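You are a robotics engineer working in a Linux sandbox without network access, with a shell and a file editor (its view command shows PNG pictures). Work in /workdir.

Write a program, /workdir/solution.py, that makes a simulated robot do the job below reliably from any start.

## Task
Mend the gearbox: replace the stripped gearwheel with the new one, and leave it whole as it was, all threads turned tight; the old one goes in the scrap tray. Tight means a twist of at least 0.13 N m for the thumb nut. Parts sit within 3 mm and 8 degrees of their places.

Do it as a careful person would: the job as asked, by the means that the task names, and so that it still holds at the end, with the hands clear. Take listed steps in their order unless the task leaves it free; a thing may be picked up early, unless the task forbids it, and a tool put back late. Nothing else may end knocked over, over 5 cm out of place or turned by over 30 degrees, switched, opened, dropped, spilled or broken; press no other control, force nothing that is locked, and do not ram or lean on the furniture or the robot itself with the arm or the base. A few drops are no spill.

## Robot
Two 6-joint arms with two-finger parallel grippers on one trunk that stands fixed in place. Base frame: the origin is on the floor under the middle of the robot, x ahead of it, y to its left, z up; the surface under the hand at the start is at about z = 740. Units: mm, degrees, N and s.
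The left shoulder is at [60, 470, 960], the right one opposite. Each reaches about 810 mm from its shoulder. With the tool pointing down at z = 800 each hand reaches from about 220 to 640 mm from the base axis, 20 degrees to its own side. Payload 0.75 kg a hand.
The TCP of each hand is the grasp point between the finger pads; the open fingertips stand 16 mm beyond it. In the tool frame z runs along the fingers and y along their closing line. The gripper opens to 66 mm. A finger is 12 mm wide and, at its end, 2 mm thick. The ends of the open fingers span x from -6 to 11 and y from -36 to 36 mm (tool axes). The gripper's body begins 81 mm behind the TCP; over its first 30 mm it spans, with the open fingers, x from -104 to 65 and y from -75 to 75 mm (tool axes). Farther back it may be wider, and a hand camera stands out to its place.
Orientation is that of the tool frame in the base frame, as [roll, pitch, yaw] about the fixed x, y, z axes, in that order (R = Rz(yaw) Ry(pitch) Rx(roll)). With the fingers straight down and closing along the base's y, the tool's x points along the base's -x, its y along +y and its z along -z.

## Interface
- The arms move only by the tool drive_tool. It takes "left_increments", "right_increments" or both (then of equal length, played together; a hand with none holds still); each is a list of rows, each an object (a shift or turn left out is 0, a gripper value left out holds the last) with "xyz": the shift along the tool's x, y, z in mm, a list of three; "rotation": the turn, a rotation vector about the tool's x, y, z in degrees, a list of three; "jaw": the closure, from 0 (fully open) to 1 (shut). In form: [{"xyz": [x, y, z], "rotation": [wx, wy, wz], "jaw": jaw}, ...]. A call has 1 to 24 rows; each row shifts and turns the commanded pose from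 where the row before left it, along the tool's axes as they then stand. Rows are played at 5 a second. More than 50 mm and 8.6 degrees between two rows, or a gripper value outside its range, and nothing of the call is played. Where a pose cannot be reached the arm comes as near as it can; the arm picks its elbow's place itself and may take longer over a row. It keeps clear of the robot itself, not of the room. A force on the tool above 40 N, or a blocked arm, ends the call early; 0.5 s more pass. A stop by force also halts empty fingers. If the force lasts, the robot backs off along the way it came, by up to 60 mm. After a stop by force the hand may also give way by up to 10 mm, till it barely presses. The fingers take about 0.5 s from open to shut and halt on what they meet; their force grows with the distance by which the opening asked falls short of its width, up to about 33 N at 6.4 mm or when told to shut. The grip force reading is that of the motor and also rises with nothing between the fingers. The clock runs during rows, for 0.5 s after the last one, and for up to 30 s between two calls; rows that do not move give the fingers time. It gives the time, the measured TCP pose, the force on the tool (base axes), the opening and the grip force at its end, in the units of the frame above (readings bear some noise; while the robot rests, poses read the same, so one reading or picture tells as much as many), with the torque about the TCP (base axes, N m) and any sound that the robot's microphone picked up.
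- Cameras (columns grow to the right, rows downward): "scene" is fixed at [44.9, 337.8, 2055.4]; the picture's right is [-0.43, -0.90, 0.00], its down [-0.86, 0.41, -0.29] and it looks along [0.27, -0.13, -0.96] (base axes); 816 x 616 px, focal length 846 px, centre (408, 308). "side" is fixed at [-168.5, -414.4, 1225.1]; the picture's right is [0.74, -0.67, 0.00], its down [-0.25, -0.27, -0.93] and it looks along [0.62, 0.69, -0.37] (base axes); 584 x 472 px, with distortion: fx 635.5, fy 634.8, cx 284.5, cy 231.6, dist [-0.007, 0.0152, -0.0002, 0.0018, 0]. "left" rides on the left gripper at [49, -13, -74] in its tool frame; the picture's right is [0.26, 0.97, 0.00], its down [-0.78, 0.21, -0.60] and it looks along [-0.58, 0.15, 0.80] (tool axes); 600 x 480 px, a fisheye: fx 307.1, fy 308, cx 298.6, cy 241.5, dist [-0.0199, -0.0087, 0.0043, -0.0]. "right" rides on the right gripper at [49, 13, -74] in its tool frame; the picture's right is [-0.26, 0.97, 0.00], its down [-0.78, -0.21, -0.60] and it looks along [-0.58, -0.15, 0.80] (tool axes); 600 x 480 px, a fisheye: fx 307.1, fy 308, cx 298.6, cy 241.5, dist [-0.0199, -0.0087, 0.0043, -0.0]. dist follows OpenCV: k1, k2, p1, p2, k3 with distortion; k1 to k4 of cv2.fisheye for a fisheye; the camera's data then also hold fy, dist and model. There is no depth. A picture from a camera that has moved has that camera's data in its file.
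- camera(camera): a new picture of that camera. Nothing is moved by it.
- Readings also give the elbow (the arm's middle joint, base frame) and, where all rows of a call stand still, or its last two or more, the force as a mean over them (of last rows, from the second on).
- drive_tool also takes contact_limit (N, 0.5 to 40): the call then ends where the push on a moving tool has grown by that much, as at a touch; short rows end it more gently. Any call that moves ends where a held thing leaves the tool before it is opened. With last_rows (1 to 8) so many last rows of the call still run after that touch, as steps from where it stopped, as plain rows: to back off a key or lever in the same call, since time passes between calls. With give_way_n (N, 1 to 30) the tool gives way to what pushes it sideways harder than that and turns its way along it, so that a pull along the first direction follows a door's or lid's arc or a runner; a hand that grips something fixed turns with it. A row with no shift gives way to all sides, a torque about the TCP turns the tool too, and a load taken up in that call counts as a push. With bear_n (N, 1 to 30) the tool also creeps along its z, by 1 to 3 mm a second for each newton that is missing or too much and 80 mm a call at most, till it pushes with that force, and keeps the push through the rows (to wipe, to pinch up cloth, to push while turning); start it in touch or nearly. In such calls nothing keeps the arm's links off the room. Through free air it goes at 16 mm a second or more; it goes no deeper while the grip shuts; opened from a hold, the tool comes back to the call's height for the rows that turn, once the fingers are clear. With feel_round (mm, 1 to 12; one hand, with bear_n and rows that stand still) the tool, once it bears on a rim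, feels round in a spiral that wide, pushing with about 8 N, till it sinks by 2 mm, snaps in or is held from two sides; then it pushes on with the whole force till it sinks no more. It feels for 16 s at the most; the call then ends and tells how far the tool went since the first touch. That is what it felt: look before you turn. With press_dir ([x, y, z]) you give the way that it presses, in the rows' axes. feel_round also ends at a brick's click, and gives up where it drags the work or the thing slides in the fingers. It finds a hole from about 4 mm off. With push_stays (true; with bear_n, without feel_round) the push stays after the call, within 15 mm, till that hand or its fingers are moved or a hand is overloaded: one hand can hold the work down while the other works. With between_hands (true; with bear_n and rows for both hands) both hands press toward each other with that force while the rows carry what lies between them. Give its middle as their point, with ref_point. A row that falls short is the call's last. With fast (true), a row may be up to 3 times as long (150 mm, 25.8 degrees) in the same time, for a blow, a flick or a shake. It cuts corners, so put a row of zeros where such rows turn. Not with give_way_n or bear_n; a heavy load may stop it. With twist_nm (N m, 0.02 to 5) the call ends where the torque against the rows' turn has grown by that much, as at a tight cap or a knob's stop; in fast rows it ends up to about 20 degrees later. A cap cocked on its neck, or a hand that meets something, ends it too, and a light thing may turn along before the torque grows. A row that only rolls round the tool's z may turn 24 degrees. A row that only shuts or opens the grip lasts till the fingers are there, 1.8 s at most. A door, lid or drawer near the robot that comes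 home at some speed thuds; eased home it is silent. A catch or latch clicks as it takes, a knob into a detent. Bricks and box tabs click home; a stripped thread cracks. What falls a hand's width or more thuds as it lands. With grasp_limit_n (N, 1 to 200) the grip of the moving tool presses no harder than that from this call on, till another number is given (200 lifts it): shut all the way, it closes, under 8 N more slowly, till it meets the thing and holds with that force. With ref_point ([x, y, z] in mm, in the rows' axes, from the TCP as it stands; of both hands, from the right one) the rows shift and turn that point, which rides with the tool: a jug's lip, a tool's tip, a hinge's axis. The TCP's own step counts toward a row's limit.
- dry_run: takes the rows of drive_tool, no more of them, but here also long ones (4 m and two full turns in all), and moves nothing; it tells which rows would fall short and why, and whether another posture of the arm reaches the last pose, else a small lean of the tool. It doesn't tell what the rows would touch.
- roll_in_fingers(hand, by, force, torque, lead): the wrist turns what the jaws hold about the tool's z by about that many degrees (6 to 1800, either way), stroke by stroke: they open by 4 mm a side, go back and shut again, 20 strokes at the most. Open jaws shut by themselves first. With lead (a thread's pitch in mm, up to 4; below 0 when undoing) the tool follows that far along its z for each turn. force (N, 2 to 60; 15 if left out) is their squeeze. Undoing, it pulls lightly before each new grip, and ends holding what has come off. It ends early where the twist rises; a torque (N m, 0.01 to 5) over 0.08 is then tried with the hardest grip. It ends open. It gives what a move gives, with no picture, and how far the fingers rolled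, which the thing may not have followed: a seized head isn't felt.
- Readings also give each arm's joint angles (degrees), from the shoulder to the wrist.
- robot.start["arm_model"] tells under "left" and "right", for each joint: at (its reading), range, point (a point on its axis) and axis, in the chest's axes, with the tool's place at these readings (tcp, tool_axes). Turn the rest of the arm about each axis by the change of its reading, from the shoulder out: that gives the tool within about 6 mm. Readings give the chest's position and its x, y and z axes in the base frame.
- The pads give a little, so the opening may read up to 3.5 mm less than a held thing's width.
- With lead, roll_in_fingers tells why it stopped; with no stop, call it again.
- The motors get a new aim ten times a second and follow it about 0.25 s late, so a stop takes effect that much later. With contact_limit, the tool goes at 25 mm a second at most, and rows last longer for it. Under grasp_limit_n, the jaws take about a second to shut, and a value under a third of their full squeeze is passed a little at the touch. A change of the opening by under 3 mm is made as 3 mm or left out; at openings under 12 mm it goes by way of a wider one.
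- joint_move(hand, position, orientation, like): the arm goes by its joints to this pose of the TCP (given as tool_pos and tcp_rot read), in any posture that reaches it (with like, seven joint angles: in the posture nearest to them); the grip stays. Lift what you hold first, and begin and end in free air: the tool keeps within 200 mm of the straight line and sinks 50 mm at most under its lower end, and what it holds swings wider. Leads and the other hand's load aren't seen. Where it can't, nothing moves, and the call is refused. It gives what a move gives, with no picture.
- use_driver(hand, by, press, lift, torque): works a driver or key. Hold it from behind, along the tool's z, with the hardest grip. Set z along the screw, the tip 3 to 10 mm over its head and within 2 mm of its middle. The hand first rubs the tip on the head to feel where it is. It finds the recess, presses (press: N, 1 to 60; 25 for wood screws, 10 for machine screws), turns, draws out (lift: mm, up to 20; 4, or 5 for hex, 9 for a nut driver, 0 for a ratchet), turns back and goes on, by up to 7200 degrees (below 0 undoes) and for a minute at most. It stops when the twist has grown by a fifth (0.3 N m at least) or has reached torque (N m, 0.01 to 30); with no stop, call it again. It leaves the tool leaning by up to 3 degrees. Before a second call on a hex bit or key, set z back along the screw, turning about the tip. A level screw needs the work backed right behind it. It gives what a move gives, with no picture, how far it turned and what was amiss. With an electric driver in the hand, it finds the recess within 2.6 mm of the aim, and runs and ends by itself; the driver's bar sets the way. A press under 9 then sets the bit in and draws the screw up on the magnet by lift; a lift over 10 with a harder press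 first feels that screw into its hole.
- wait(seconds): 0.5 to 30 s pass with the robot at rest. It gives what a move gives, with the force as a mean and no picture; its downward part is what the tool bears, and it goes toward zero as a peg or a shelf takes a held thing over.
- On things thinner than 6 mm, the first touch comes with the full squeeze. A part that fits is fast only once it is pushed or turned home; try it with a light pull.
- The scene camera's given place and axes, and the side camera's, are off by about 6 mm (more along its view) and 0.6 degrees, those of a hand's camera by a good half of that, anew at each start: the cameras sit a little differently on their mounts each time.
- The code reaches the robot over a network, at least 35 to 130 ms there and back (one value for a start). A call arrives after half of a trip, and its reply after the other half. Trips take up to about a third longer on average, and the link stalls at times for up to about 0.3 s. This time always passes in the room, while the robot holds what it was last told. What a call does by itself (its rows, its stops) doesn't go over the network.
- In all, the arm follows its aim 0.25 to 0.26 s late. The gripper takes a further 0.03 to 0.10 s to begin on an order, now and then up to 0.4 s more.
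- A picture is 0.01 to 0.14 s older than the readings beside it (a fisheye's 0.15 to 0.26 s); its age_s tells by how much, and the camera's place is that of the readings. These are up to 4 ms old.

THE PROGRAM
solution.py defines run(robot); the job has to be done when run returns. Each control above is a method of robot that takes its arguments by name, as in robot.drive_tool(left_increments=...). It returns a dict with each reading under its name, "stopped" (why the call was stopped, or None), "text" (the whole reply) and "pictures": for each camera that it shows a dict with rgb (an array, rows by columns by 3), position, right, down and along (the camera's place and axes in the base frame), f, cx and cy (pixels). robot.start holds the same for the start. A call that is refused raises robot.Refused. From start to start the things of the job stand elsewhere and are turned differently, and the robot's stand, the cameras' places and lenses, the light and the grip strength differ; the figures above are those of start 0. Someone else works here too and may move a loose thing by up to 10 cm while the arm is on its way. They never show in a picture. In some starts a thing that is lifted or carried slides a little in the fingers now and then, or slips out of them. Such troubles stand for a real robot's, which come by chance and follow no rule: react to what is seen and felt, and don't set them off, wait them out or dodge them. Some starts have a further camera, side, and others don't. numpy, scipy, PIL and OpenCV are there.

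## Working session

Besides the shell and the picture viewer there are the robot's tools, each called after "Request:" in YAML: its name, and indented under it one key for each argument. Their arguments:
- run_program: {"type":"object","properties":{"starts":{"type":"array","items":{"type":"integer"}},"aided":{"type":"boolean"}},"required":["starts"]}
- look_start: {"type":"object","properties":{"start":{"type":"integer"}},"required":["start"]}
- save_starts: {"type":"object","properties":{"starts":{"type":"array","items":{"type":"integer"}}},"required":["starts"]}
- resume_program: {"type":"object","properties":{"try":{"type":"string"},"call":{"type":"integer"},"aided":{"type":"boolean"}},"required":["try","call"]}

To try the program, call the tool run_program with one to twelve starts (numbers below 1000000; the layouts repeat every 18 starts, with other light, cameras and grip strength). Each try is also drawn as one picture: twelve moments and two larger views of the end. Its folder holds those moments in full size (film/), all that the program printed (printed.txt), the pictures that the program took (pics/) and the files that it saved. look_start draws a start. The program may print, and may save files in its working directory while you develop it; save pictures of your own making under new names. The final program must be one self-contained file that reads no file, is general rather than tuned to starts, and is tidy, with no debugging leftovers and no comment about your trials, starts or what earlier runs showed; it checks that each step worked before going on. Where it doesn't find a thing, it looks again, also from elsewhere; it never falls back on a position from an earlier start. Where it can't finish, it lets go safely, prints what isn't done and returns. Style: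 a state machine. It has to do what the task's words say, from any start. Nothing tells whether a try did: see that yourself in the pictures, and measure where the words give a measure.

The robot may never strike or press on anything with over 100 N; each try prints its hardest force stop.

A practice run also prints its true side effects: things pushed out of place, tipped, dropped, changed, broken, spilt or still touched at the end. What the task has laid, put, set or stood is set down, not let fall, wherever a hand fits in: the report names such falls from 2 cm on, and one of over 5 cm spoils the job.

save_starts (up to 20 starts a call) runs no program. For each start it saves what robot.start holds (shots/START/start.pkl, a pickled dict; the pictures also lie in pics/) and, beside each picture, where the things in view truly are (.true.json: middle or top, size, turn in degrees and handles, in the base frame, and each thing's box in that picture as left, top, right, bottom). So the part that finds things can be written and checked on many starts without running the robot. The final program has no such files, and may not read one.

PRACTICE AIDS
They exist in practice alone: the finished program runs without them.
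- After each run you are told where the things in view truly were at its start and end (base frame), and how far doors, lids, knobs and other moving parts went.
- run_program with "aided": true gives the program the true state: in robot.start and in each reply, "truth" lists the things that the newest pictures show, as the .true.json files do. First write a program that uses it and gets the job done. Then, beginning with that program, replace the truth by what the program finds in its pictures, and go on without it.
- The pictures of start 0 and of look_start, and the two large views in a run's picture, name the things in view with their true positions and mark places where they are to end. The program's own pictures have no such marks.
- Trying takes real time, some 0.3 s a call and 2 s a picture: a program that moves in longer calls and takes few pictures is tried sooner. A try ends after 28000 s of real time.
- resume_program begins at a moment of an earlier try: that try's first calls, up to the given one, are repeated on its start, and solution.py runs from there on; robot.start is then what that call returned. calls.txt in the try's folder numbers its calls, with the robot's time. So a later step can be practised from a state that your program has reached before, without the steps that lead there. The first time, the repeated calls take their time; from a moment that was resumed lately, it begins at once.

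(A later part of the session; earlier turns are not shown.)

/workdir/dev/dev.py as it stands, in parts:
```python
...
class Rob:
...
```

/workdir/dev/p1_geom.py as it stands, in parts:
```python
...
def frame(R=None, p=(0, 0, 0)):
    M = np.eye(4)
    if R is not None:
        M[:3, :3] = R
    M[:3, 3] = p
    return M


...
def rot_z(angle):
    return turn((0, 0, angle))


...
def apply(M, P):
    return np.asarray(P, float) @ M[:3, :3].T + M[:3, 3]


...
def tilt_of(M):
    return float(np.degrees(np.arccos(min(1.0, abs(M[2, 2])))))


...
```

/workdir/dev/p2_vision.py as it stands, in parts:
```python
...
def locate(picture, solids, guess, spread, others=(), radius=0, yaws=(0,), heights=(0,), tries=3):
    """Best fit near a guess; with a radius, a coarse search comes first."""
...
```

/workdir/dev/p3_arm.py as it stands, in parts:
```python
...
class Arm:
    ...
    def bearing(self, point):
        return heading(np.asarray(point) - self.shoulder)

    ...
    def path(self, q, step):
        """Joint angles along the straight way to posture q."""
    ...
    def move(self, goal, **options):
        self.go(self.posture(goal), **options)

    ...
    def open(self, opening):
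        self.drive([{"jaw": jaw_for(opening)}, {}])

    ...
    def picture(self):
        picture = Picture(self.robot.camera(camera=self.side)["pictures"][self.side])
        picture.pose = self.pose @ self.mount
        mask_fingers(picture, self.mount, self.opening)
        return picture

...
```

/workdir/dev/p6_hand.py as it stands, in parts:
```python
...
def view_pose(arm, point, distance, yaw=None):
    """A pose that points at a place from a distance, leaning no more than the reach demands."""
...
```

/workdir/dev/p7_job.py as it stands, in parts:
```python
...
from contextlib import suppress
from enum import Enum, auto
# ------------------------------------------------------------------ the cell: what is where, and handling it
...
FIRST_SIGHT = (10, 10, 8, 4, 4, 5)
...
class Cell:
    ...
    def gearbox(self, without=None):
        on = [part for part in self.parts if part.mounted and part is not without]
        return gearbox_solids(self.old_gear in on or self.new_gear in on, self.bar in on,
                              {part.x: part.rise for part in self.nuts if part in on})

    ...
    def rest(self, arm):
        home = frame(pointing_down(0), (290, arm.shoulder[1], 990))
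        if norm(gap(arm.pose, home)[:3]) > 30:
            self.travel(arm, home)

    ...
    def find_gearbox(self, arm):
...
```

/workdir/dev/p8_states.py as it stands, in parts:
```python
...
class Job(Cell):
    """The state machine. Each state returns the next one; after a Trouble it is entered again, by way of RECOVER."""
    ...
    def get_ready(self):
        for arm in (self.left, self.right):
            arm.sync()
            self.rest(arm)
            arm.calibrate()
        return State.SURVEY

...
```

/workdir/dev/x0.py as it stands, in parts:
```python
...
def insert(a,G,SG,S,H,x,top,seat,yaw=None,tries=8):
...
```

```bash
cd /workdir/dev; sed -n 240,460p p7_job.py; cat dev.py devlog.py ed.py
```

```text
            snap("spot", picture, None, G=pose, M=seen, S=part.solids)
            note("   spot", part.name, score, gap(part.pose, seen))
            if score > GOOD_FIT and not any(norm(seen[:2, 3] - xy) < 16 for xy in taken):
                return seen
        return None

    def find_part(self, arm, part):
        """Finds a loose part near its last place or, failing that, wherever the fixed cameras show its like."""
        self.make_way(arm)
        for picture in self.pictures_around(arm, part.pose[:3, 3], 165):
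            seen = self.spot(picture, part, 220)
            if seen is not None:
                part.pose = seen
                return
        self.rest(arm)
        last = part.pose
        for overview in list(self.scene_pictures()):
            for _, part.pose in find_shapes(overview, part.look, self.board[:3, 3], 500, TABLE_TOP, 0.7)[:4]:
                if arm.reach(part.pose[:3, 3]) < 700:
                    seen = self.spot(next(self.pictures_around(arm, part.pose[:3, 3], 165)), part, 60)
                    if seen is not None:
                        part.pose = seen
                        return
        part.pose = last
        raise Trouble(f"the {part.name} cannot be found")

    def look_closer(self, arm, part):
        if part.mounted:
            self.fix(arm)
            return
        picture = arm.picture()
        seen, score = locate(picture, part.solids, part.pose, LYING, (), 20, (0,), (-3, 0, 3))
        snap("closer", picture, arm, G=part.pose, M=seen, S=part.solids)
        note("   closer", score, gap(part.pose, seen))
        if score < GOOD_FIT - 0.1:
            raise Trouble(f"the {part.name} is not where it was")
        part.pose = seen

    def check_hold(self, arm, picture=None):
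        """Sees how the load sits in the fingers. Tells whether it is held square and deep enough to be fitted."""
        part = arm.load
        if arm.opening < part.width - 5:
            raise Trouble(f"the {part.name} has slipped out")
        picture, guess = picture or arm.picture(), arm.pose @ part.in_hand
        seen, score = locate(picture, part.solids, guess, IN_FINGERS, (), 14, (0,), (-4, 0, 4))
        snap("held", picture, arm, G=guess, M=seen, S=part.solids)
        note("   held", score, "chg", gap(part.in_hand, inv(arm.pose) @ seen), "at", (inv(arm.pose) @ seen)[:3, 3], arm.opening)
        if score < GOOD_FIT - 0.1:
            return False
        part.in_hand = inv(arm.pose) @ seen
        off = apply(part.in_hand, (0, 0, part.pinch_height)) - PINCH
        return tilt_of(part.in_hand) < 12 and abs(off[0]) < 7 and -3 < off[2] < 6

    def height_on_gearbox(self, picture, part, spread=3.0):
        """How far above its seat a part is seen, and how well it is seen."""
        body = [(self.gearbox(without=part), self.box)]
        seat = self.box @ shift(part.x, 0, part.seat)
        fits = [refine(picture, part.solids, raised(seat, part.rise + dz), raised(seat, part.rise),
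                       (0.3, 0.3, spread, 0.5, 0.5, 0.3), body, (4, 3, 2, 2)) for dz in spread * np.arange(-1, 1.1, 0.5)]
        seen, score = max(fits, key=lambda fit: fit[1])
        note("   height", part.name, seen[2, 3] - seat[2, 3], score)
        return seen[2, 3] - seat[2, 3], score

    # ---- taking and leaving

    def close_on(self, arm, part, yaw, lean, squeeze):
        """Comes down on a part in steps, each with a fresh look, and shuts the fingers on it."""
        def grasp():
            place = self.place_of(part)
            along = yaw if part.round else yaw + wrap(heading(place[:3, 0]) - yaw, 180)
            return grasp_pose(apply(place, (0, 0, part.pinch_height)), along, lean)

        for height in (55, 18):
            self.travel(arm, raised(grasp(), height), opening=min(FULL_OPENING, part.width + 18))
            self.look_closer(arm, part)
        arm.move(grasp(), step=8)
        arm.settle(grasp(), loose=1.5)
        note("   grasp", part.name, yaw, lean, gap(grasp(), arm.pose))
        arm.shut(squeeze)
        if abs(arm.opening - part.width) > 4:
            raise Trouble(f"the fingers have missed the {part.name}")

    def lift(self, arm, part):
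        """Draws a gripped part straight up, off its pins if it is on any, and sees that it alone has come along."""
        start, from_pins = arm.pose, part.mounted
        height = 12 + from_pins * (part.guide_top - part.seat - part.rise)
        part.pose = self.place_of(part)
        arm.load, part.in_hand, part.mounted, part.put_away = part, inv(start) @ part.pose, False, False
        arm.move(raised(start, height), step=4, learn=False)
        picture = arm.picture()
        if from_pins:
            here = [locate(picture, self.gearbox(), guess, SEEN_BEFORE, self.load_of(arm), 10) for guess in (self.box,)]  # dev
            note("   LIFTED", part.name, gap(raised(start, height), arm.pose)[2], here[0][1], gap(self.box, here[0][0]))
        self.check_hold(arm, picture)
        arm.move(raised(start, height + 15))

    def pick_up(self, arm, part):
        if arm.load is part:
            return
        if part.mounted:
            self.find_gearbox(arm)
        else:
            self.find_part(arm, part)
        cost, yaw, lean = self.choose_grasp(arm, part, self.place_of(part))
        note("   grasp cost", cost)
        self.close_on(arm, part, yaw, lean, part.squeeze)
        self.lift(arm, part)

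    def let_go(self, arm, part, spare=12):
        start = arm.pose
        arm.open(part.width + spare)
        arm.load = part.in_hand = None
        arm.move(raised(start, 35), step=12)

    def set_down(self, arm, part, point, tray=True):
        """Lowers the load till it stands at a point, and lets go of it."""
        def pose_for(yaw, lean):
            tool = carried_level(part.in_hand, point, yaw)
            return frame(turn(-lean * tool[:3, 1]), point + (0, 0, 0.012 * lean * part.radius)) @ shift(*-point) @ tool

        spare = 12 if tray else 8
        _, yaw, lean = min((self.awkwardness(arm, pose_for(yaw, lean), part.width + spare, part, tray) + lean, yaw, lean)
                           for yaw in arm.bearing(point) + np.arange(-90, 91, 15) for lean in LEANS[:5])
        self.travel(arm, raised(pose_for(yaw, lean), 35))
        self.check_hold(arm)
        goal = pose_for(yaw, lean)
        arm.move(raised(goal, 9), step=10)
        arm.settle(moved(goal, np.r_[8 * arm.drift(point), 0, 0, 0]), loose=4, tries=2)
        arm.dip(5 - gap(arm.pose, goal)[2])
        note("   set down", part.name, yaw, lean, gap(goal, arm.pose))
        if gap(goal, arm.pose)[2] > 8:
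            grid, radii = self.parking
            radii[np.linalg.norm(grid - point, axis=2) < 50] = 0
            raise Trouble(f"the {part.name} has not come down to the surface")
        part.pose = levelled(arm.pose @ part.in_hand, point[2])
        self.let_go(arm, part, spare)

    def park(self, arm, part):
        self.pick_up(arm, part)
        self.set_down(arm, part, self.choose_parking(part))

    def slide_gearbox(self, target):
        """Takes the gearbox by its bar and shifts it with most of its weight borne, lest the board come along."""
        arm, bar = self.left, self.bar
        self.find_gearbox(arm)
        farther = max(self.box, target, key=lambda pose: arm.reach(pose[:3, 3]))
        here, self.box = self.box, farther
        _, yaw, lean = self.choose_grasp(arm, bar, self.place_of(bar))
        self.box = here
        self.close_on(arm, bar, yaw + heading(here[:3, 0]) - heading(farther[:3, 0]), lean, HARDEST_GRIP)
        hold = inv(self.box) @ arm.pose
        try:
            for pose, step in ((self.box, 3), (target, 6)):
                arm.move(raised(pose @ hold, 8 * (arm.reach(pose[:3, 3]) / 470) ** 2), step=step, learn=False)
                note("   slid", gap(pose @ hold, arm.pose))
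            arm.move(raised(target @ hold, -1), step=3, learn=False)
        finally:
            self.box = levelled(arm.pose @ inv(hold), BOARD_TOP)
        self.let_go(arm, bar, 20)
        self.find_gearbox(arm)

    def mount(self, arm, part):
        """Finds the tips of the pins with the part in the hand, slides it down on them and lets go."""
        tip = apply(self.box, (part.x, 0, part.guide_top))
        seat = self.box @ shift(part.x, 0, part.seat)
        _, yaw = min((self.awkwardness(arm, carried_level(part.in_hand, seat[:3, 3], yaw), part.width + 10, part), yaw)
                     for yaw in self.yaws_for(arm, part, seat))

        def holding(height, aside=(0, 0, 0)):
            point = apply(self.box, (part.x, 0, height)) + aside
            if part.round:
                return carried_level(part.in_hand, point, yaw)
            poses = [frame(self.box[:3, :3] @ rot_z(end), point) @ inv(part.in_hand) for end in (0, 180)]
            return min(poses, key=lambda pose: abs(wrap(yaw_of(pose) - yaw)))

        def above_tip():
            """The height of the part's highest hole over the tips."""
            holes = [(0, 0, 0)] if part.round else [(-STUD_X, 0, 0), (STUD_X, 0, 0)]
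            P = apply(inv(self.box) @ arm.pose @ part.in_hand, holes)  # dev
            note("      holes", P.ravel())
            return apply(inv(self.box) @ arm.pose @ part.in_hand, holes)[:, 2].max() - part.guide_top

        beside = pointing_down(yaw) @ (0, 24, 0) * (not part.round)
        self.travel(arm, holding(STUD_TOP + 30, beside))
        self.check_hold(arm, self.fix(arm, FIRST_SIGHT, 40))
        for attempt in range(10):
            arm.move(holding(part.guide_top + 5, beside))
            if not self.check_hold(arm, self.fix(arm)):
                raise Trouble(f"the {part.name} sits askew in the fingers")
            search = rot_z(137.5 * attempt) @ (0.35 * np.sqrt(max(0, attempt - 2)), 0, 0)
            drift = arm.drift(tip)
            arm.move(holding(part.guide_top, 4 * drift + search), step=10)
            ok = arm.settle(holding(part.guide_top, 3.5 * drift + search), loose=0.7, tries=8, drift=drift, yaw=3 if part.round else 0.3)
            b = above_tip()
            arm.dip(above_tip() + 5)
            self.check_hold(arm)
            note("PROBE", attempt, ok, b, above_tip())
            if above_tip() < -2.4:
                break
            arm.move(holding(part.guide_top + 5), step=5, learn=False)
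        else:
            raise Trouble(f"the {part.name} does not find its place")
        arm.move(holding(part.seat + part.thread - 2), step=3, learn=False)
        self.check_hold(arm)
        note("   seated", above_tip() + part.guide_top - part.seat - part.thread)
        if above_tip() + part.guide_top > part.seat + part.thread + 4:
            raise Trouble(f"the {part.name} sticks above its seat")
        part.pose = arm.pose @ part.in_hand
        part.slipped_on()
        self.let_go(arm, part, 10)
        self.look_on_pins(self.fix(arm), part)
        if not part.in_place:
            raise Trouble(f"the {part.name} does not sit in its place")

    def look_on_pins(self, picture, part):
        part.slipped_on()
        height, score = self.height_on_gearbox(picture, part)
        part.mounted = score > GOOD_FIT - 0.15
        part.rise = part.rise if height < part.thread + 1.5 else height

from p8_states import *
import devlog,pickle,os,time,glob
class Rob:
    def __init__(s,r,n=0): s.r=r;s.n=n;s.start=r.start;s.Refused=r.Refused;s.clock=0
    def __getattr__(s,k):
        f=getattr(s.r,k)
        def g(**kw):
            s.n+=1;x=f(**kw);s.clock=x.get('clock',s.clock)
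            t=[l for l in x['text'].split('\n') if 'sound' in l.lower() or 'heard' in l.lower()]
            if t or x.get('stopped'): note('  !!',s.n,s.clock,x.get('stopped'),t);print('!!',s.n,x.get('stopped'),t)
            return x
        return g
def truth(job,*names):
    T=job.robot.camera(camera='scene').get('truth',[])
    note('  TRUE',[(t['name'],t['centre'],t['yaw'],t['tilt']) for t in T if t['name'] in names])
def checkpoint(job,tag=None):
    r=job.robot;tag=tag or job.state.name
    note('==',tag,'call',r.n,'clock',r.clock)
    if job.state.name=='RECOVER': truth(job,'thumb nut','gearbox bed','bearing bar','gearwheel','stripped gearwheel','scrap tray')
    job.robot=job.left.robot=job.right.robot=None
    pickle.dump((job,r.n,[k for k in r.start['pictures']]),open('ck_%04d_%s.pkl'%(r.n,tag),'wb'))
    job.robot=job.left.robot=job.right.robot=r
    if job.state.name in STOP: raise SystemExit('stop')
Job.checkpoint=checkpoint
STOP=[]
def start(robot,stop=()):
    STOP[:]=stop
    job=Job(Rob(robot))
    try: job.run()
    except SystemExit as e: print('EXIT',e)
def restore(robot,run,call):
    job,n,cams=pickle.load(open(glob.glob('/workdir/runs/%s*/ck_%04d_*.pkl'%(run,call))[0],'rb'))
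    r=Rob(robot,n);r.start=dict(robot.start,pictures=dict.fromkeys(cams));job.robot=job.left.robot=job.right.robot=r
    return job
def resume(robot,run,call,stop=()):
    STOP[:]=stop
    try: restore(robot,run,call).run()
    except SystemExit as e: print('EXIT',e)
import numpy as np,pickle,os
np.set_printoptions(precision=2,suppress=True,linewidth=200)
STATE=dict(n=0,on=True,keep=True)
def note(*a):
    if STATE['on']:
        with open('log.txt','a') as f: print(*['%.2f'%x if isinstance(x,(float,np.floating)) else x for x in a],file=f)
def snap(tag,picture,arm=None,**kw):
    if not STATE['keep']: return
    import cv2
    STATE['n']+=1;os.makedirs('shots',exist_ok=True);p=picture
    d=dict(tag=tag,png=cv2.imencode('.png',p.rgb)[1],focal=p.focal,centre=p.centre,dist=p.dist,fisheye=p.fisheye,pose=p.pose,**kw)
    if arm is not None: d.update(mount=arm.mount,opening=arm.opening,read=arm.read,joints=arm.joints,offsets=arm.offsets.copy(),side=arm.side)
    pickle.dump(d,open('shots/%03d_%s.pkl'%(STATE['n'],tag),'wb'))
def record(arm,before,q,ways,step,learn):
    with open('moves.pkl','ab') as f: pickle.dump(dict(side=arm.side,before=before,q=q,after=arm.joints,way=ways[-1],n=len(ways),step=step,learn=learn,edge=arm.breakaway.copy(),load=arm.load and arm.load.name,reach=arm.reach(arm.read[:3,3]),err=(arm.read-arm.forward(q)[0])[:3,3]),f)
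def sub(f,*pairs):
    s=open('/workdir/dev/'+f).read()
    for a,b in zip(pairs[::2],pairs[1::2]):
        assert s.count(a)==1,(f,s.count(a),a)
        s=s.replace(a,b)
    open('/workdir/dev/'+f,'w').write(s)
def between(f,a,b,new):
    s=open('/workdir/dev/'+f).read();assert s.count(a)==1,(a,s.count(a));i=s.index(a);j=s.index(b,i+1) if b else len(s)
    open('/workdir/dev/'+f,'w').write(s[:i]+new+s[j:])
```

```bash
cd /workdir/dev; cat p8_states.py; cat view.py t21.py t18.py
```

```text
from p7_job import *
# ------------------------------------------------------------------ the job

STROKE = 330.0
STROKE_RISE = THREAD_PITCH * STROKE / 360
SEATED, TIGHT = 0.11, 0.28  # N m as read; the wrist's friction takes up to 0.1 of it
TRIES = 8


class State(Enum):
    GET_READY = "getting ready"
    SURVEY = "finding the gearbox, the new gearwheel and the scrap tray"
    DRAW_NEAR = "drawing the gearbox within reach"
    REMOVE_NUTS = "taking the thumb nuts off"
    REMOVE_BAR = "taking the bearing bar off"
    SCRAP_GEAR = "putting the stripped gearwheel in the scrap tray"
    FIT_GEAR = "fitting the new gearwheel"
    FIT_BAR = "fitting the bearing bar"
    FIT_NUTS = "screwing the thumb nuts tight"
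    INSPECT = "checking the mended gearbox"
    PUT_BACK = "putting the gearbox back"
    RECOVER = "getting clear"
    GIVE_UP = "giving up"
    DONE = "done"


class Job(Cell):
    """The state machine. Each state returns the next one; after a Trouble it is entered again, by way of RECOVER."""

    def __init__(self, robot):
        super().__init__(robot)
        self.state = self.step = State.GET_READY
        self.troubles = Counter()
        self.home = None
        self.tight = set()

    def run(self):
        while self.state is not State.DONE:
            if self.state not in (State.RECOVER, State.GIVE_UP):
                self.step = self.state
            self.checkpoint()  # dev
            try:
                self.state = getattr(self, self.state.name.lower())()
            except (Trouble, self.robot.Refused) as trouble:
                print(f"While {self.state.value}: {trouble}.")
                note("TROUBLE", trouble)
                self.troubles[self.step] += 1
                self.step = getattr(trouble, "go_back", None) or self.step
                self.state = State.RECOVER if max(self.troubles.values()) < TRIES else State.GIVE_UP

    # ---- states

    def get_ready(self):
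        for arm in (self.left, self.right):
            arm.sync()
            self.rest(arm)
            arm.calibrate()
        return State.SURVEY

    def survey(self):
        arm = self.left
        for picture in self.overviews():
            self.board = self.best(self.board, picture, BOARD_LOOK, (420, 0), 400, 0.55)
            if self.board is not None:
                centre = self.board[:3, 3]
                self.box = self.best(self.box, picture, GEARBOX_LOOK, centre, 220, 0.8)
                self.tray = self.best(self.tray, picture, TRAY_LOOK, centre, 380, 0.7)
                self.new_gear.pose = self.best(self.new_gear.pose, picture, NEW_GEAR_LOOK, centre, 380, 0.85)
            if all(pose is not None for pose in (self.box, self.tray, self.new_gear.pose)):
                break
        else:
            raise Trouble("not everything is in sight")
        rough = self.box
        picture = self.find_gearbox(arm)
        error = shift(*gap(rough, self.box)[:2])
        if norm(error[:3, 3]) < 40:
            self.board, self.tray, self.new_gear.pose = error @ self.board, error @ self.tray, error @ self.new_gear.pose
        ring = [(PIN_X + 20 * np.cos(a), side * 20 * np.sin(a), 70) for a in np.radians(range(50, 131, 10)) for side in (1, -1)]
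        ochre = [np.nansum(log_colours(picture, apply(self.box @ frame(rot_z(end)), [ring])) @ YELLOW) for end in (0, 180)]
        note("ochre", ochre)
        self.box = self.home = self.box @ frame(rot_z(180 * np.argmax(ochre)))
        grid = level_grid((400, arm.shoulder[1] - 30), 44, 4.0, TABLE_TOP)
        self.travel(arm, frame(pointing_down(0), (350, arm.shoulder[1] - 20, 1040)), opening=FULL_OPENING)
        picture = arm.picture()
        snap("parking", picture, arm)
        self.parking = grid, bare_radii(picture, grid, 4.0)
        self.choose_parking(self.bar)
        return State.DRAW_NEAR

    def draw_near(self):
        gear = self.new_gear
        target = self.working_place()
        note("work place", gap(self.box, target)[[0, 1, 5]])
        here, self.box = self.box, target
        cost, _, lean = self.choose_grasp(self.left, gear, gear.pose)
        self.box = here
        if self.left.load or lean or cost > 20 or self.swept_clearance(target, gear.pose[None, :3, 3]) < gear.radius + 12:
            self.park(self.left, gear)
        if norm(gap(self.box, target)) > 8:
            self.slide_gearbox(target)
            if self.overreach(self.box) > 12:
                raise Trouble("the gearbox is still out of reach")
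        return State.REMOVE_NUTS

    def remove_nuts(self):
        for part in self.nuts:
            if part.mounted:
                self.unscrew(part)
            if not part.put_away:
                self.park(self.left, part)
                part.put_away = True
        return State.REMOVE_BAR

    def remove_bar(self):
        self.park(self.left, self.bar)
        return State.SCRAP_GEAR

    def scrap_gear(self):
        gear, box = self.old_gear, self.box
        arm = next((arm for arm in (self.left, self.right) if arm.load), None) or self.scrap_arm()
        try:
            self.pick_up(arm, gear)
            self.find_tray(arm)
            centre = apply(self.tray, (0, 0, TRAY_FLOOR))
            nearer = np.clip(arm.reach(centre) - 600, 0, 10) * unit((arm.shoulder - centre) * (1, 1, 0))
            self.set_down(arm, gear, centre + nearer, tray=False)
            seen = self.spot(self.find_tray(arm), gear, 60)
        finally:
            if arm is self.right:
                self.box = box  # the two arms disagree by more than the gearbox has moved
        note("   in tray", seen is not None and apply(inv(self.tray), seen[:3, 3]))
        if seen is None or np.abs(apply(inv(self.tray), seen[:3, 3])[:2]).max() > 30:
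            raise Trouble("the stripped gearwheel does not lie in the tray")
        gear.put_away = True
        return State.FIT_GEAR

    def fit_gear(self):
        self.fit(self.new_gear)
        return State.FIT_BAR

    def fit_bar(self):
        self.fit(self.bar)
        return State.FIT_NUTS

    def fit_nuts(self):
        for part in reversed(self.nuts):
            if part not in self.tight:
                self.fit(part)
                self.screw_down(part)
                self.tight.add(part)
        return State.INSPECT

    def inspect(self):
        picture = self.find_gearbox(self.left)
        for part in self.nuts:
            height, score = self.height_on_gearbox(picture, part, 1.5)
            if height > 1.2 or score < GOOD_FIT - 0.15:
                self.tight.discard(part)
                raise Trouble(f"the {part.name} is not down on the bar", State.FIT_NUTS)
        return State.PUT_BACK

    def put_back(self):
        for _ in range(3):
            off = gap(self.box, self.home)
            note("   off home", off)
            if norm(off[:2]) < 18 and abs(off[5]) < 10:
                break
            self.slide_gearbox(self.home)
        else:
            raise Trouble("the gearbox does not go back to its place")
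        for arm in (self.left, self.right):
            self.rest(arm)
        print("The gearbox is mended, and the stripped gearwheel lies in the scrap tray.")
        return State.DONE

    def recover(self):
        """Raises the hands, each either open or holding a part, and learns what has become of a lost part."""
        for arm in (self.left, self.right):
            part, start = arm.load, arm.pose
            if part and arm.opening < part.width - 5:
                self.lose(arm)
            if not arm.load:
                arm.relax()
                arm.open(arm.opening + 16)
            if start[2, 3] < TRAVEL_HEIGHT - 12:
                arm.move(raised(start, min(30, TRAVEL_HEIGHT - start[2, 3])), step=5, learn=False)
            if part and not arm.load and norm(gap(part.pose, self.box @ shift(part.x))[:2]) < 12:
                self.look_on_pins(self.find_gearbox(arm), part)
        return self.step

    def give_up(self):
        for arm in (self.left, self.right):
            with suppress(Trouble, self.robot.Refused):
                if arm.load and arm.opening > arm.load.width - 5:
                    point = self.choose_parking(arm.load) if arm is self.left else apply(self.tray, (0, 0, TRAY_FLOOR))
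                    self.set_down(arm, arm.load, point, tray=arm is self.left)
            with suppress(Trouble, self.robot.Refused):
                if not arm.load:
                    arm.open(arm.opening + 16)
                self.rest(arm)
        steps = list(State)
        print("Not done:", "; ".join(step.value for step in steps[steps.index(self.step):steps.index(State.RECOVER)]) + ".")
        return State.DONE

    # ---- the survey

    def overviews(self):
        for arm in (self.left, self.right):
            self.rest(arm)
        for picture in self.scene_pictures():
            snap("scene", picture)
            yield picture
        for arm in (self.left, self.right):
            self.make_way(arm)
            centre = (400, 0) if self.board is None else self.board[:2, 3]
            yield from self.pictures_around(arm, (centre[0], centre[1] + 0.2 * arm.shoulder[1], BOARD_TOP), 260)

    @staticmethod
    def best(known, picture, look, centre, radius, least):
        if known is not None:
            return known
        found = find_shapes(picture, look, np.asarray(centre, float), radius, BOARD_TOP, least)
        note("   survey", look.half, [(round(s, 2), M[:2, 3]) for s, M in found[:2]])
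        return found[0][1] if found else None

    def find_tray(self, arm):
        for picture in self.pictures_around(arm, self.tray[:3, 3], 190):
            snap("tray", picture, arm)
            found = self.best(None, picture, TRAY_LOOK, self.tray[:3, 3], 200, 0.6)
            if found is not None:
                self.tray = found
                return picture
        raise Trouble("the scrap tray cannot be found")

    # ---- the place to work at

    def scrap_arm(self):
        """The left arm does all the work, except that the right one serves a tray which is beyond its reach."""
        left, right = (arm.reach(self.tray[:3, 3]) for arm in (self.left, self.right))
        return self.left if left < max(right, LEANING_REACH + 25) else self.right

    def overreach(self, box):
        """By how much a gearbox at this pose lies too far from the arms that are to work on it."""
        studs = max(self.left.reach(apply(box, (x, 0, 0))) for x in (-STUD_X, STUD_X))
        pin = self.scrap_arm().reach(apply(box, (PIN_X, 0, 0)))
        return max(0.0, studs - EASY_REACH) + 0.5 * max(0.0, pin - LEANING_REACH)

    def swept_clearance(self, target, points):
        foot, way = gearbox_solids(False, False, {})[:1], gap(self.box, target)
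        return clearance(points * (1, 1, 0), [(foot, moved(self.box, way * t)) for t in (0.25, 0.5, 0.75, 1)])

    def working_place(self):
        """The nearest pose on the board at which the gearbox is within easy reach."""
        if self.overreach(self.box) < 6:
            return self.box
        corners = [(x, y, 0) for x in (-78, 78) for y in (-36, 36)]
        tray = apply(self.tray, TRAY_SOLIDS[0].rim[::4, :3])
        places = []
        for x, y, yaw in itertools.product(range(-160, 161, 10), range(-160, 161, 10), range(-30, 31, 10)):
            pose = moved(self.box, np.array((x, y, 0, 0, 0, yaw), float))
            if (np.abs(apply(inv(self.board) @ pose, corners)[:, :2]) < np.array(BOARD_LOOK.half) - 6).all():
                places.append((np.hypot(x, y) + abs(yaw) + 8 * self.overreach(pose), pose))
        places.sort(key=lambda place: place[0])
        return next((pose for _, pose in places if self.swept_clearance(pose, tray) > 10), self.box)

    # ---- fitting parts

    def fit(self, part):
        arm = self.left
        if arm.load is part and self.check_hold(arm):
            self.find_gearbox(arm)
        elif arm.load is part:
            self.park(arm, part)
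        if not part.in_place:
            self.pick_up(arm, part)
            self.mount(arm, part)

    def lose(self, arm):
        part = arm.load
        last = arm.pose @ part.in_hand
        part.pose = levelled(last, self.floor_at(last[:3, 3]))
        arm.load = part.in_hand = None
        note("   LOST", part.name, last[:3, 3])

    def grip_nut(self, part, twist, squeeze):
        """Grips a nut on its stud, on the wrist's axis and with the wrist turned by `twist` from its middle."""
        arm = self.left

        def grasp():
            top = apply(self.place_of(part), (0, 0, part.pinch_height + PINCH[2]))
            return frame(pointing_down(arm.bearing(top) + twist), top)

        turn_back = wrap(yaw_of(arm.pose) - arm.bearing(arm.pose[:3, 3])) - twist
        if norm(gap(arm.pose, grasp())[:3]) > 8:
            self.find_gearbox(arm)
            self.travel(arm, raised(grasp(), 25), opening=42)
            self.fix(arm)
            arm.move(grasp(), step=8)
        else:
            arm.relax()
            arm.open(42)
            arm.spin(turn_back)
        height, score = self.height_on_gearbox(self.fix(arm), part, 1.5)
        if score < GOOD_FIT - 0.1:
            raise Trouble(f"the {part.name} is not on its stud")
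        part.rise = max(0.0, height)
        arm.settle(grasp(), loose=1.3, tries=4)
        arm.shut(squeeze)
        if abs(arm.opening - part.width) > 3:
            raise Trouble(f"the fingers have missed the {part.name}")

    def unscrew(self, part):
        """Turns a nut till both the count of its turns and its seen height say that it is free, and lifts it."""
        arm = self.left
        for _ in range(12):
            self.grip_nut(part, -STROKE / 2, HARDEST_GRIP if part.rise < 0.5 else part.squeeze)
            arm.spin(-STROKE)
            part.turns_left += STROKE / 360
            free = min(part.rise + STROKE_RISE, part.turns_left * THREAD_PITCH) > THREAD_LENGTH + 0.25
            part.rise = min(THREAD_LENGTH, part.rise + STROKE_RISE)
            note("   undone", part.rise, arm.torque)
            if free:
                return self.lift(arm, part)
        raise Trouble(f"the {part.name} does not come off")

    def screw_down(self, part):
        """Runs a nut down in whole strokes while it cannot yet be seated, then feels its way till it is tight."""
        arm = self.left
        for _ in range(12):
            free_run = part.turns_left > STROKE / 360 + 0.3
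            self.grip_nut(part, STROKE / 2, part.squeeze if free_run else HARDEST_GRIP)
            part.turns_left -= STROKE / 360
            if free_run:
                arm.spin(STROKE, sink=1)
            elif self.tighten(part):
                arm.relax()
                return self.let_go(arm, part, 16)
            part.rise = max(0.0, part.rise - STROKE_RISE)
        raise Trouble(f"the {part.name} does not get tight")

    def tighten(self, part):
        """One stroke in small steps, pressing the gearbox on the board. Tells whether the torque has risen enough."""
        arm, turned, readings = self.left, 0, [0.0] * 20
        while turned < STROKE - 12:
            step = 12 if max(readings[-2:]) < SEATED else 3
            arm.spin(step, sink=0 if turned else 2)
            turned += step
            readings.append(arm.torque)
            if np.mean(readings[-2:]) > TIGHT or np.mean(readings[-8:]) > TIGHT - 0.06:
                note("   tight", turned, np.array(readings[20:]))
                return True
            if arm.opening < part.width - 2 or np.mean(readings[-20:]) > SEATED + 0.04:
                note("   not tight", turned, np.array(readings[20:]))
                raise Trouble(f"the {part.name} gives way before it is tight")
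        note("   not tight", turned, np.array(readings[20:]))
        return False


def run(robot):
    Job(robot).run()
from p8_states import *
import glob,sys,pickle
def shot(f):
    d=pickle.load(open(f,'rb'))
    p=Picture(dict(rgb=cv2.imdecode(d['png'],1),f=d['focal'][0],fy=d['focal'][1],cx=d['centre'][0],cy=d['centre'][1],model='fisheye' if d['fisheye'] else '',dist=d['dist'],right=d['pose'][:3,0],down=d['pose'][:3,1],along=d['pose'][:3,2],position=d['pose'][:3,3]))
    if 'mount' in d: mask_fingers(p,d['mount'],d['opening'])
    return p,d
def zoom(p,bodies=(),box=None,w=480,label=''):
    box=box or (0,0,p.width,p.height);k=w/(box[2]-box[0])
    im=cv2.resize(p.rgb[box[1]:box[3],box[0]:box[2]],None,fx=k,fy=k,interpolation=cv2.INTER_CUBIC)
    for i,(S,M) in enumerate(bodies):
        rows=seen_outline(p,S,M,[b for j,b in enumerate(bodies) if j!=i]);u=outline_pixels(p,rows,M)[0]
        for x in u[p.shows(u)]: cv2.circle(im,tuple(np.round(((x-box[:2]+.5)*k-.5)*8).astype(int)),5,[(0,255,0),(255,0,255),(0,255,255)][i%3],-1,cv2.LINE_AA,3)
    cv2.putText(im,label,(4,16),0,.5,(255,255,255),1);return im
def sheet(ims,n=3,f='/tmp/a.png'):
    h=max(i.shape[0] for i in ims);ims=[np.pad(i,((0,h-i.shape[0]),(0,0),(0,0))) for i in ims];n=min(n,len(ims))
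    ims=ims+[ims[0]*0]*(-len(ims)%n)
    cv2.imwrite(f,np.vstack([np.hstack(ims[i:i+n]) for i in range(0,len(ims),n)])[...,::-1])
def files(run): return sorted(glob.glob('/workdir/runs/%s/shots/*.pkl'%(run if '_' in run else run+'*')))
if __name__=='__main__':
    fs=files(sys.argv[1])
    if len(sys.argv)<3:print(' '.join(f.split('/')[-1][:-4] for f in fs))
    else:
        box=eval(sys.argv[3]) if len(sys.argv)>3 else None;ims=[]
        for i in eval(sys.argv[2]):
            f=fs[i-1 if i>0 else i];p,d=shot(f)
            ims.append(zoom(p,[(d['S'],d['M'])]+list(d.get('others',[])) if 'M' in d else (),box,label=f.split('/')[-1][:-4]))
        sheet(ims)
from view import *
import re
for run in sys.argv[1:]:
    txt=open('/workdir/runs/%s/printed.txt'%run).read()
    fs=files(run);out=[]
    for f in fs[:40]:
        if not(f.endswith('fix.pkl') or f.endswith('findbox.pkl')):continue
        p,d=shot(f)
        if d['side']!='left':continue
        M=d['M'];T=d['pose']@inv(d['mount'])
        # box as seen from the raw readings
        raw=d['read']@inv(T)@M
        out.append('%s yaw%.0f box(%.1f %.1f %.1f) raw(%.1f %.1f %.1f) off%s'%(f[-14:-4].split('/')[-1],yaw_of(T),*M[:2,3],heading(M[:3,0]),*raw[:2,3],heading(raw[:3,0]),d['offsets'].round(1)))
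    print(run);print('\n'.join(out[:int(4)]))
from view import *
fs=files(sys.argv[1]);ims=[]
box=eval(sys.argv[3]) if len(sys.argv)>3 else (150,0,450,300)
for i in eval(sys.argv[2]):
    p,d=shot(fs[i-1])
    ims.append(zoom(p,[(d['S'],d['M'])]+list(d.get('others',[])),box,w=750,label=str(i)+d['tag']))
sheet(ims,2)
```

```bash
cd /workdir/dev; cat > build.py <<'EOF'
"""concatenate p1..p8 into a self-contained solution (dev lines stripped)"""
import re,ast,sys,subprocess
HEAD='''"""Mends the gearbox: nuts and bearing bar off, stripped gearwheel to the scrap tray, new one on, bar on, nuts tight.

The hand cameras measure everything relative to the fingers by fitting the parts' outlines to the pictures.
`Job` is the state machine; `Cell` knows what is where and handles parts; `Arm` steers one soft, sticky arm.
"""
import itertools
from collections import Counter
from contextlib import suppress
from dataclasses import dataclass
from enum import Enum, auto

import cv2
import numpy as np
from scipy.spatial.transform import Rotation
'''
def strip(src):
    tree=ast.parse(src);kill=set()
    for n in ast.walk(tree):
        if isinstance(n,(ast.Import,ast.ImportFrom)): kill|=set(range(n.lineno,n.end_lineno+1))
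        if isinstance(n,ast.Expr) and isinstance(n.value,ast.Call) and getattr(n.value.func,'id','') in('note','snap','record'):
            kill|=set(range(n.lineno,n.end_lineno+1))
    return '\n'.join(l for i,l in enumerate(src.split('\n'),1) if i not in kill and not l.rstrip().endswith('# dev')).strip('\n')
import glob
parts=[strip(open(f).read()) for f in sorted(glob.glob('/workdir/dev/p[0-9]_*.py'))]
src=HEAD+'\n'+'\n\n\n'.join(parts)+'\n'
if 'auto()' not in src: src=src.replace('Enum, auto','Enum')
src=re.sub(r'\n{4,}','\n\n\n',src)
tree=ast.parse(src)
# unused locals / names
for f in ast.walk(tree):
    if isinstance(f,ast.FunctionDef):
        st={n.id for n in ast.walk(f) if isinstance(n,ast.Name) and isinstance(n.ctx,ast.Store)}|{a.arg for a in f.args.args}
        ld={n.id for n in ast.walk(f) if isinstance(n,ast.Name) and isinstance(n.ctx,ast.Load)}
        u=st-ld-{'_','self'}
        if u: print('unused in',f.name,u)
words=re.findall(r'\w+',src)
from collections import Counter
c=Counter(words)
for n in ast.walk(tree):
    if isinstance(n,(ast.FunctionDef,ast.ClassDef)) and c[n.name]<2 and c[n.name.upper()]<1 and n.name!='run': print('unused def',n.name)
for n in tree.body:
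    if isinstance(n,ast.Assign):
        for t in ast.walk(n.targets[0]):
            if isinstance(t,ast.Name) and c[t.id]<2: print('unused const',t.id)
for i,l in enumerate(src.split('\n'),1):
    if len(l)>125: print('long',i,len(l))
out=sys.argv[1] if len(sys.argv)>1 else '/workdir/solution.py'
open(out,'w').write(src);print(out,len(src.split('\n')),'lines')
EOF
python build.py /tmp/sol.py; python -c "
import sys;sys.path.insert(0,'/tmp');import sol"; head -30 /tmp/sol.py; nproc
```

```text
2Traceback (most recent call last):
  File "/workdir/dev/build.py", line 30, in <module>
    tree=ast.parse(src)
    return compile(source, filename, mode, flags,
                   _feature_version=feature_version, optimize=optimize)
  File "<unknown>", line 1179
    self.check_hold(arm, picture)
    ^^^^
IndentationError: expected an indented block after 'if' statement on line 1178
Traceback (most recent call last):
  File "<string>", line 2, in <module>
    import sys;sys.path.insert(0,'/tmp');import sol
                                         ^^^^^^^^^^
ModuleNotFoundError: No module named 'sol'
head: cannot open '/tmp/sol.py' for reading: No such file or directory
```

```bash
cd /workdir; ls runs | tail -20; python dev/t21.py 028_start1 028_start3 028_start0 028_start14; sed -n 1,40p runs/028_start1/log.txt; head -c 1500 shots/1/pics/*scene*true.json 2>/dev/null || ls shots/1 shots/1/*
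```

```text
021_start10
021_start17
021_start6
022_start0
022_start10
022_start6
023_start0
024_start0
024_start10
024_start3
025_start0
026_start0
027_start0
028_start0
028_start1
028_start10
028_start14
028_start3
028_start6
029_start6
028_start1
02_findbox yaw-58 box(324.9 9.6 112.3) raw(324.9 9.6 112.3) off[0. 0. 0. 0. 0. 0.]
11_findbox yaw-56 box(356.3 35.7 -67.7) raw(324.6 6.1 -67.0) off[ 0.   0.5  0.3 -6.3  0.4  0. ]
012_fix yaw-68 box(352.7 37.2 -67.8) raw(327.5 9.1 -66.4) off[ 0.   0.5  0.3 -6.2  0.7  0. ]
013_fix yaw-68 box(351.9 36.8 -67.9) raw(330.3 11.3 -65.9) off[ 0.   0.5  0.3 -6.2  0.9  0. ]
028_start3
02_findbox yaw-55 box(337.4 79.9 94.9) raw(337.4 79.9 94.9) off[0. 0. 0. 0. 0. 0.]
04_findbox yaw-55 box(351.0 59.0 -85.0) raw(336.0 79.4 -85.1) off[ 0.   0.1 -0.  -0.1 -3.7 -0. ]
005_fix yaw-85 box(352.5 59.0 -85.3) raw(337.2 76.6 -85.2) off[ 0.   0.1 -0.  -0.4 -3.8 -0. ]
006_fix yaw-85 box(351.2 61.0 -85.4) raw(338.6 74.8 -85.3) off[ 0.   0.  -0.1 -0.4 -3.4 -0. ]
028_start0
02_findbox yaw-50 box(355.2 102.1 115.7) raw(355.2 102.1 115.7) off[0. 0. 0. 0. 0. 0.]
04_findbox yaw-50 box(349.6 126.7 -64.9) raw(354.8 102.8 -64.3) off[ 0.   0.1  0.1 -1.8  3.   0. ]
005_fix yaw-212 box(350.8 124.3 -64.8) raw(356.8 107.0 -63.9) off[ 0.   0.1  0.1 -1.7  2.6  0. ]
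006_fix yaw-213 box(346.5 125.3 -64.5) raw(356.1 107.7 -63.7) off[ 0.   0.1  0.2 -1.3  3.3  0. ]
028_start14
02_findbox yaw-49 box(374.7 124.2 94.5) raw(374.7 124.2 94.5) off[0. 0. 0. 0. 0. 0.]
04_findbox yaw-50 box(365.0 110.1 -85.0) raw(375.1 123.2 -85.5) off[ 0.  -0.1 -0.   2.4 -0.4 -0. ]
005_fix yaw-210 box(361.9 113.1 -84.9) raw(367.5 122.6 -85.9) off[ 0.  -0.1 -0.1  2.2 -0.2 -0. ]
006_fix yaw-210 box(363.4 113.0 -84.8) raw(367.1 121.4 -85.9) off[ 0.  -0.1 -0.1  2.1 -0.4 -0. ]
== GET_READY call 0 clock 0
mount left 1.00 [ 3.59 -0.65 -5.29 -0.01 -0.08 -0.06]
mount right 0.96 [ 0.25 -3.96  0.25 -0.13 -0.02  0.03]
== SURVEY call 16 clock 17.90
   survey (230, 120) [(0.88, array([392., -16.]))]
   survey (49, 11) [(0.92, array([348.,   4.]))]
   survey (50, 50) [(0.95, array([ 422., -154.]))]
   survey 24.50 [(0.9, array([500., 150.]))]
   find box 0.80
      fix [-5.15  4.29 -4.78] box [ 9.7  33.04 -6.29] tool [-24.42   0.87 184.45]
ochre [np.float64(-0.1511203944683075), np.float64(10.343886733055115)]
parking bearing bar [360. 368. 740.] 33.36
== DRAW_NEAR call 21 clock 28.50
work place [-10.  40.   0.]
   spot new gearwheel 0.54 [-4.55  7.16 -5.75 -0.15  0.83  0.  ]
   spot new gearwheel 0.54 [-19.5    8.76  -9.33  -0.27   0.96   0.  ]
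   spot new gearwheel 0.58 [10.31  5.05 -6.8   0.04  0.68  0.  ]
   grasp cost 26.27
   closer 0.54 [-17.43   3.28   0.58   0.05   0.13   0.  ]
   closer 0.47 [-1.92 -2.18  0.49  0.4   0.34 -0.01]
   grasp new gearwheel -166.49 0 [ 0.65  0.12  0.96 -0.    0.15 -0.07]
   held 0.65 chg [-1.35 -0.62 -2.67  1.8  -9.11 -0.09] at [-2.25 -0.92 15.54] 48.60
parking new gearwheel [480. 420. 740.] 33.28
   held 0.72 chg [-1.54  0.1   1.59  0.59 -1.39  0.05] at [-3.79 -0.82 17.14] 48.60
   set down new gearwheel -81.79 0 [ 0.35 -0.52 -2.11 -0.04  0.75 -1.54]
   find box 0.83
      fix [-0.37  0.26  0.35] box [-3.68  0.34  0.06] tool [  0.6    1.65 191.1 ]
   score 0.82
      fix [0.43 0.09 0.02] box [-1.49  0.41 -0.17] tool [  1.45   2.7  148.79]
   score 0.84
      fix [0.07 0.21 0.13] box [-1.38  0.18 -0.07] tool [  1.67   0.96 112.79]
   grasp bearing bar -67.69 0 [ 0.69  0.35 -0.32  0.13  0.1  -0.09]
   slid [-2.27  3.58  0.74  0.95  0.6   0.01]
   slid [-5.5  -4.16  0.    0.37  0.49 -0.85]
   find box 0.84
      fix [ 0.21 -0.3  -0.22] box [ 2.75 -1.3   0.07] tool [ -1.86  -2.29 191.03]
== REMOVE_NUTS call 62 clock 101.40
   find box 0.81
      fix [0.18 0.21 0.09] box [-0.19  1.99 -0.05] tool [  1.85  -0.95 192.  ]
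   score 0.35
{"time_s": 0.0, "things": [{"name": "gearbox bed", "centre": [343.0, 23.0, 799.0], "size": [156.0, 72.0, 101.0], "yaw": -62.0, "tilt": 0, "foot_top_z": [749.0, 850.0], "box": [359, 303, 489, 391]}, {"name": "idler gear", "centre": [335.0, 38.0, 809.0], "size": [43.0, 43.0, 21.0], "yaw": -62.0, "tilt": 0, "foot_top_z": [799.0, 820.0], "box": [395, 323, 427, 360]}, {"name": "gearwheel", "centre": [495.0, 170.0, 753.0], "size": [49.0, 49.0, 16.0], "yaw": -170.0, "tilt": 13, "foot_top_z": [740.0, 767.0], "box": [323, 212, 360, 246]}, {"name": "bearing bar", "centre": [343.0, 23.0, 831.0], "size": [146.0, 22.0, 10.0], "yaw": -62.0, "tilt": 0, "foot_top_z": [826.0, 836.0], "box": [367, 310, 484, 356]}, {"name": "thumb nut", "centre": [314.0, 78.0, 843.0], "size": [26.0, 26.0, 14.0], "yaw": -62.0, "tilt": 0, "foot_top_z": [836.0, 850.0], "box": [363, 329, 386, 352]}, {"name": "thumb nut", "centre": [372.0, -32.0, 843.0], "size": [26.0, 26.0, 14.0], "yaw": -62.0, "tilt": 0, "foot_top_z": [836.0, 850.0], "box": [463, 301, 485, 324]}, {"name": "stripped gearwheel", "centre": [351.0, 8.0, 817.0], "size": [49.0, 49.0, 16.0], "yaw": -62.0, "tilt": 0, "foot_top_z": [809.0, 825.0], "box": [418, 311, 458, 351]}, {"name": "scrap", "top": [419.0, -137.0, 753.0], "size": [94.0, 94.0], "yaw": -113.0}, {"name": "scrap tray", "centre": [419.0, -137.0, 760.0], "size": [100.0, 100.0, 22.0], "yaw": -113.0, "tilt": 0, "foot_top_z": [749.0, 771.0], "box": [503, 276, 605, 367]}, {"name": "gearbox work b
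```

```bash
cd /workdir; cat > solution.py <<'EOF'
import sys;sys.path.insert(0,'/workdir/dev')
import dev,pickle
from p8_states import *
def run(robot):
    job=Job(dev.Rob(robot));job.get_ready()
    T=[t for t in job.robot.camera(camera='scene')['truth'] if t['name']=='gearbox bed'][0]
    true=frame(rot_z(T['yaw']),(*T['centre'][:2],749));out=[]
    job.board=true
    for arm in (job.left,job.right):
        job.box=true
        try: job.find_gearbox(arm)
        except Trouble as e: print(e);continue
        for dx,dy,h,yaw in [(0,0,130,0),(-70,0,130,0),(50,0,130,0),(0,70,130,0),(0,-70,130,0),(0,0,200,0),(0,0,70,0),(0,0,70,90),(0,0,70,-90),(0,50,70,160),(0,-50,70,-160),(-50,50,70,0)]:
            pt=apply(job.box,(0,0,60))+rot_z(arm.bearing(job.box[:3,3]))@(dx,dy,0)
            goal=view_pose(arm,pt,h,arm.bearing(pt)+yaw)
            if h<100 and tilt_of(goal)>16: continue
            arm.move(goal)
            p=arm.picture();seen,score=locate(p,job.gearbox(),job.box,FIRST_SIGHT,(),40,(-3,0,3),(-4,0,4))
            out.append(dict(side=arm.side,joints=arm.joints.copy(),rel=inv(arm.pose)@seen,score=score,read=arm.read,k=(dx,dy,h,yaw)))
        job.rest(arm)
    job.left.robot=job.right.robot=None
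    pickle.dump((out,true,job.left,job.right),open('views.pkl','wb'))
EOF
```

```text
(no output)
```

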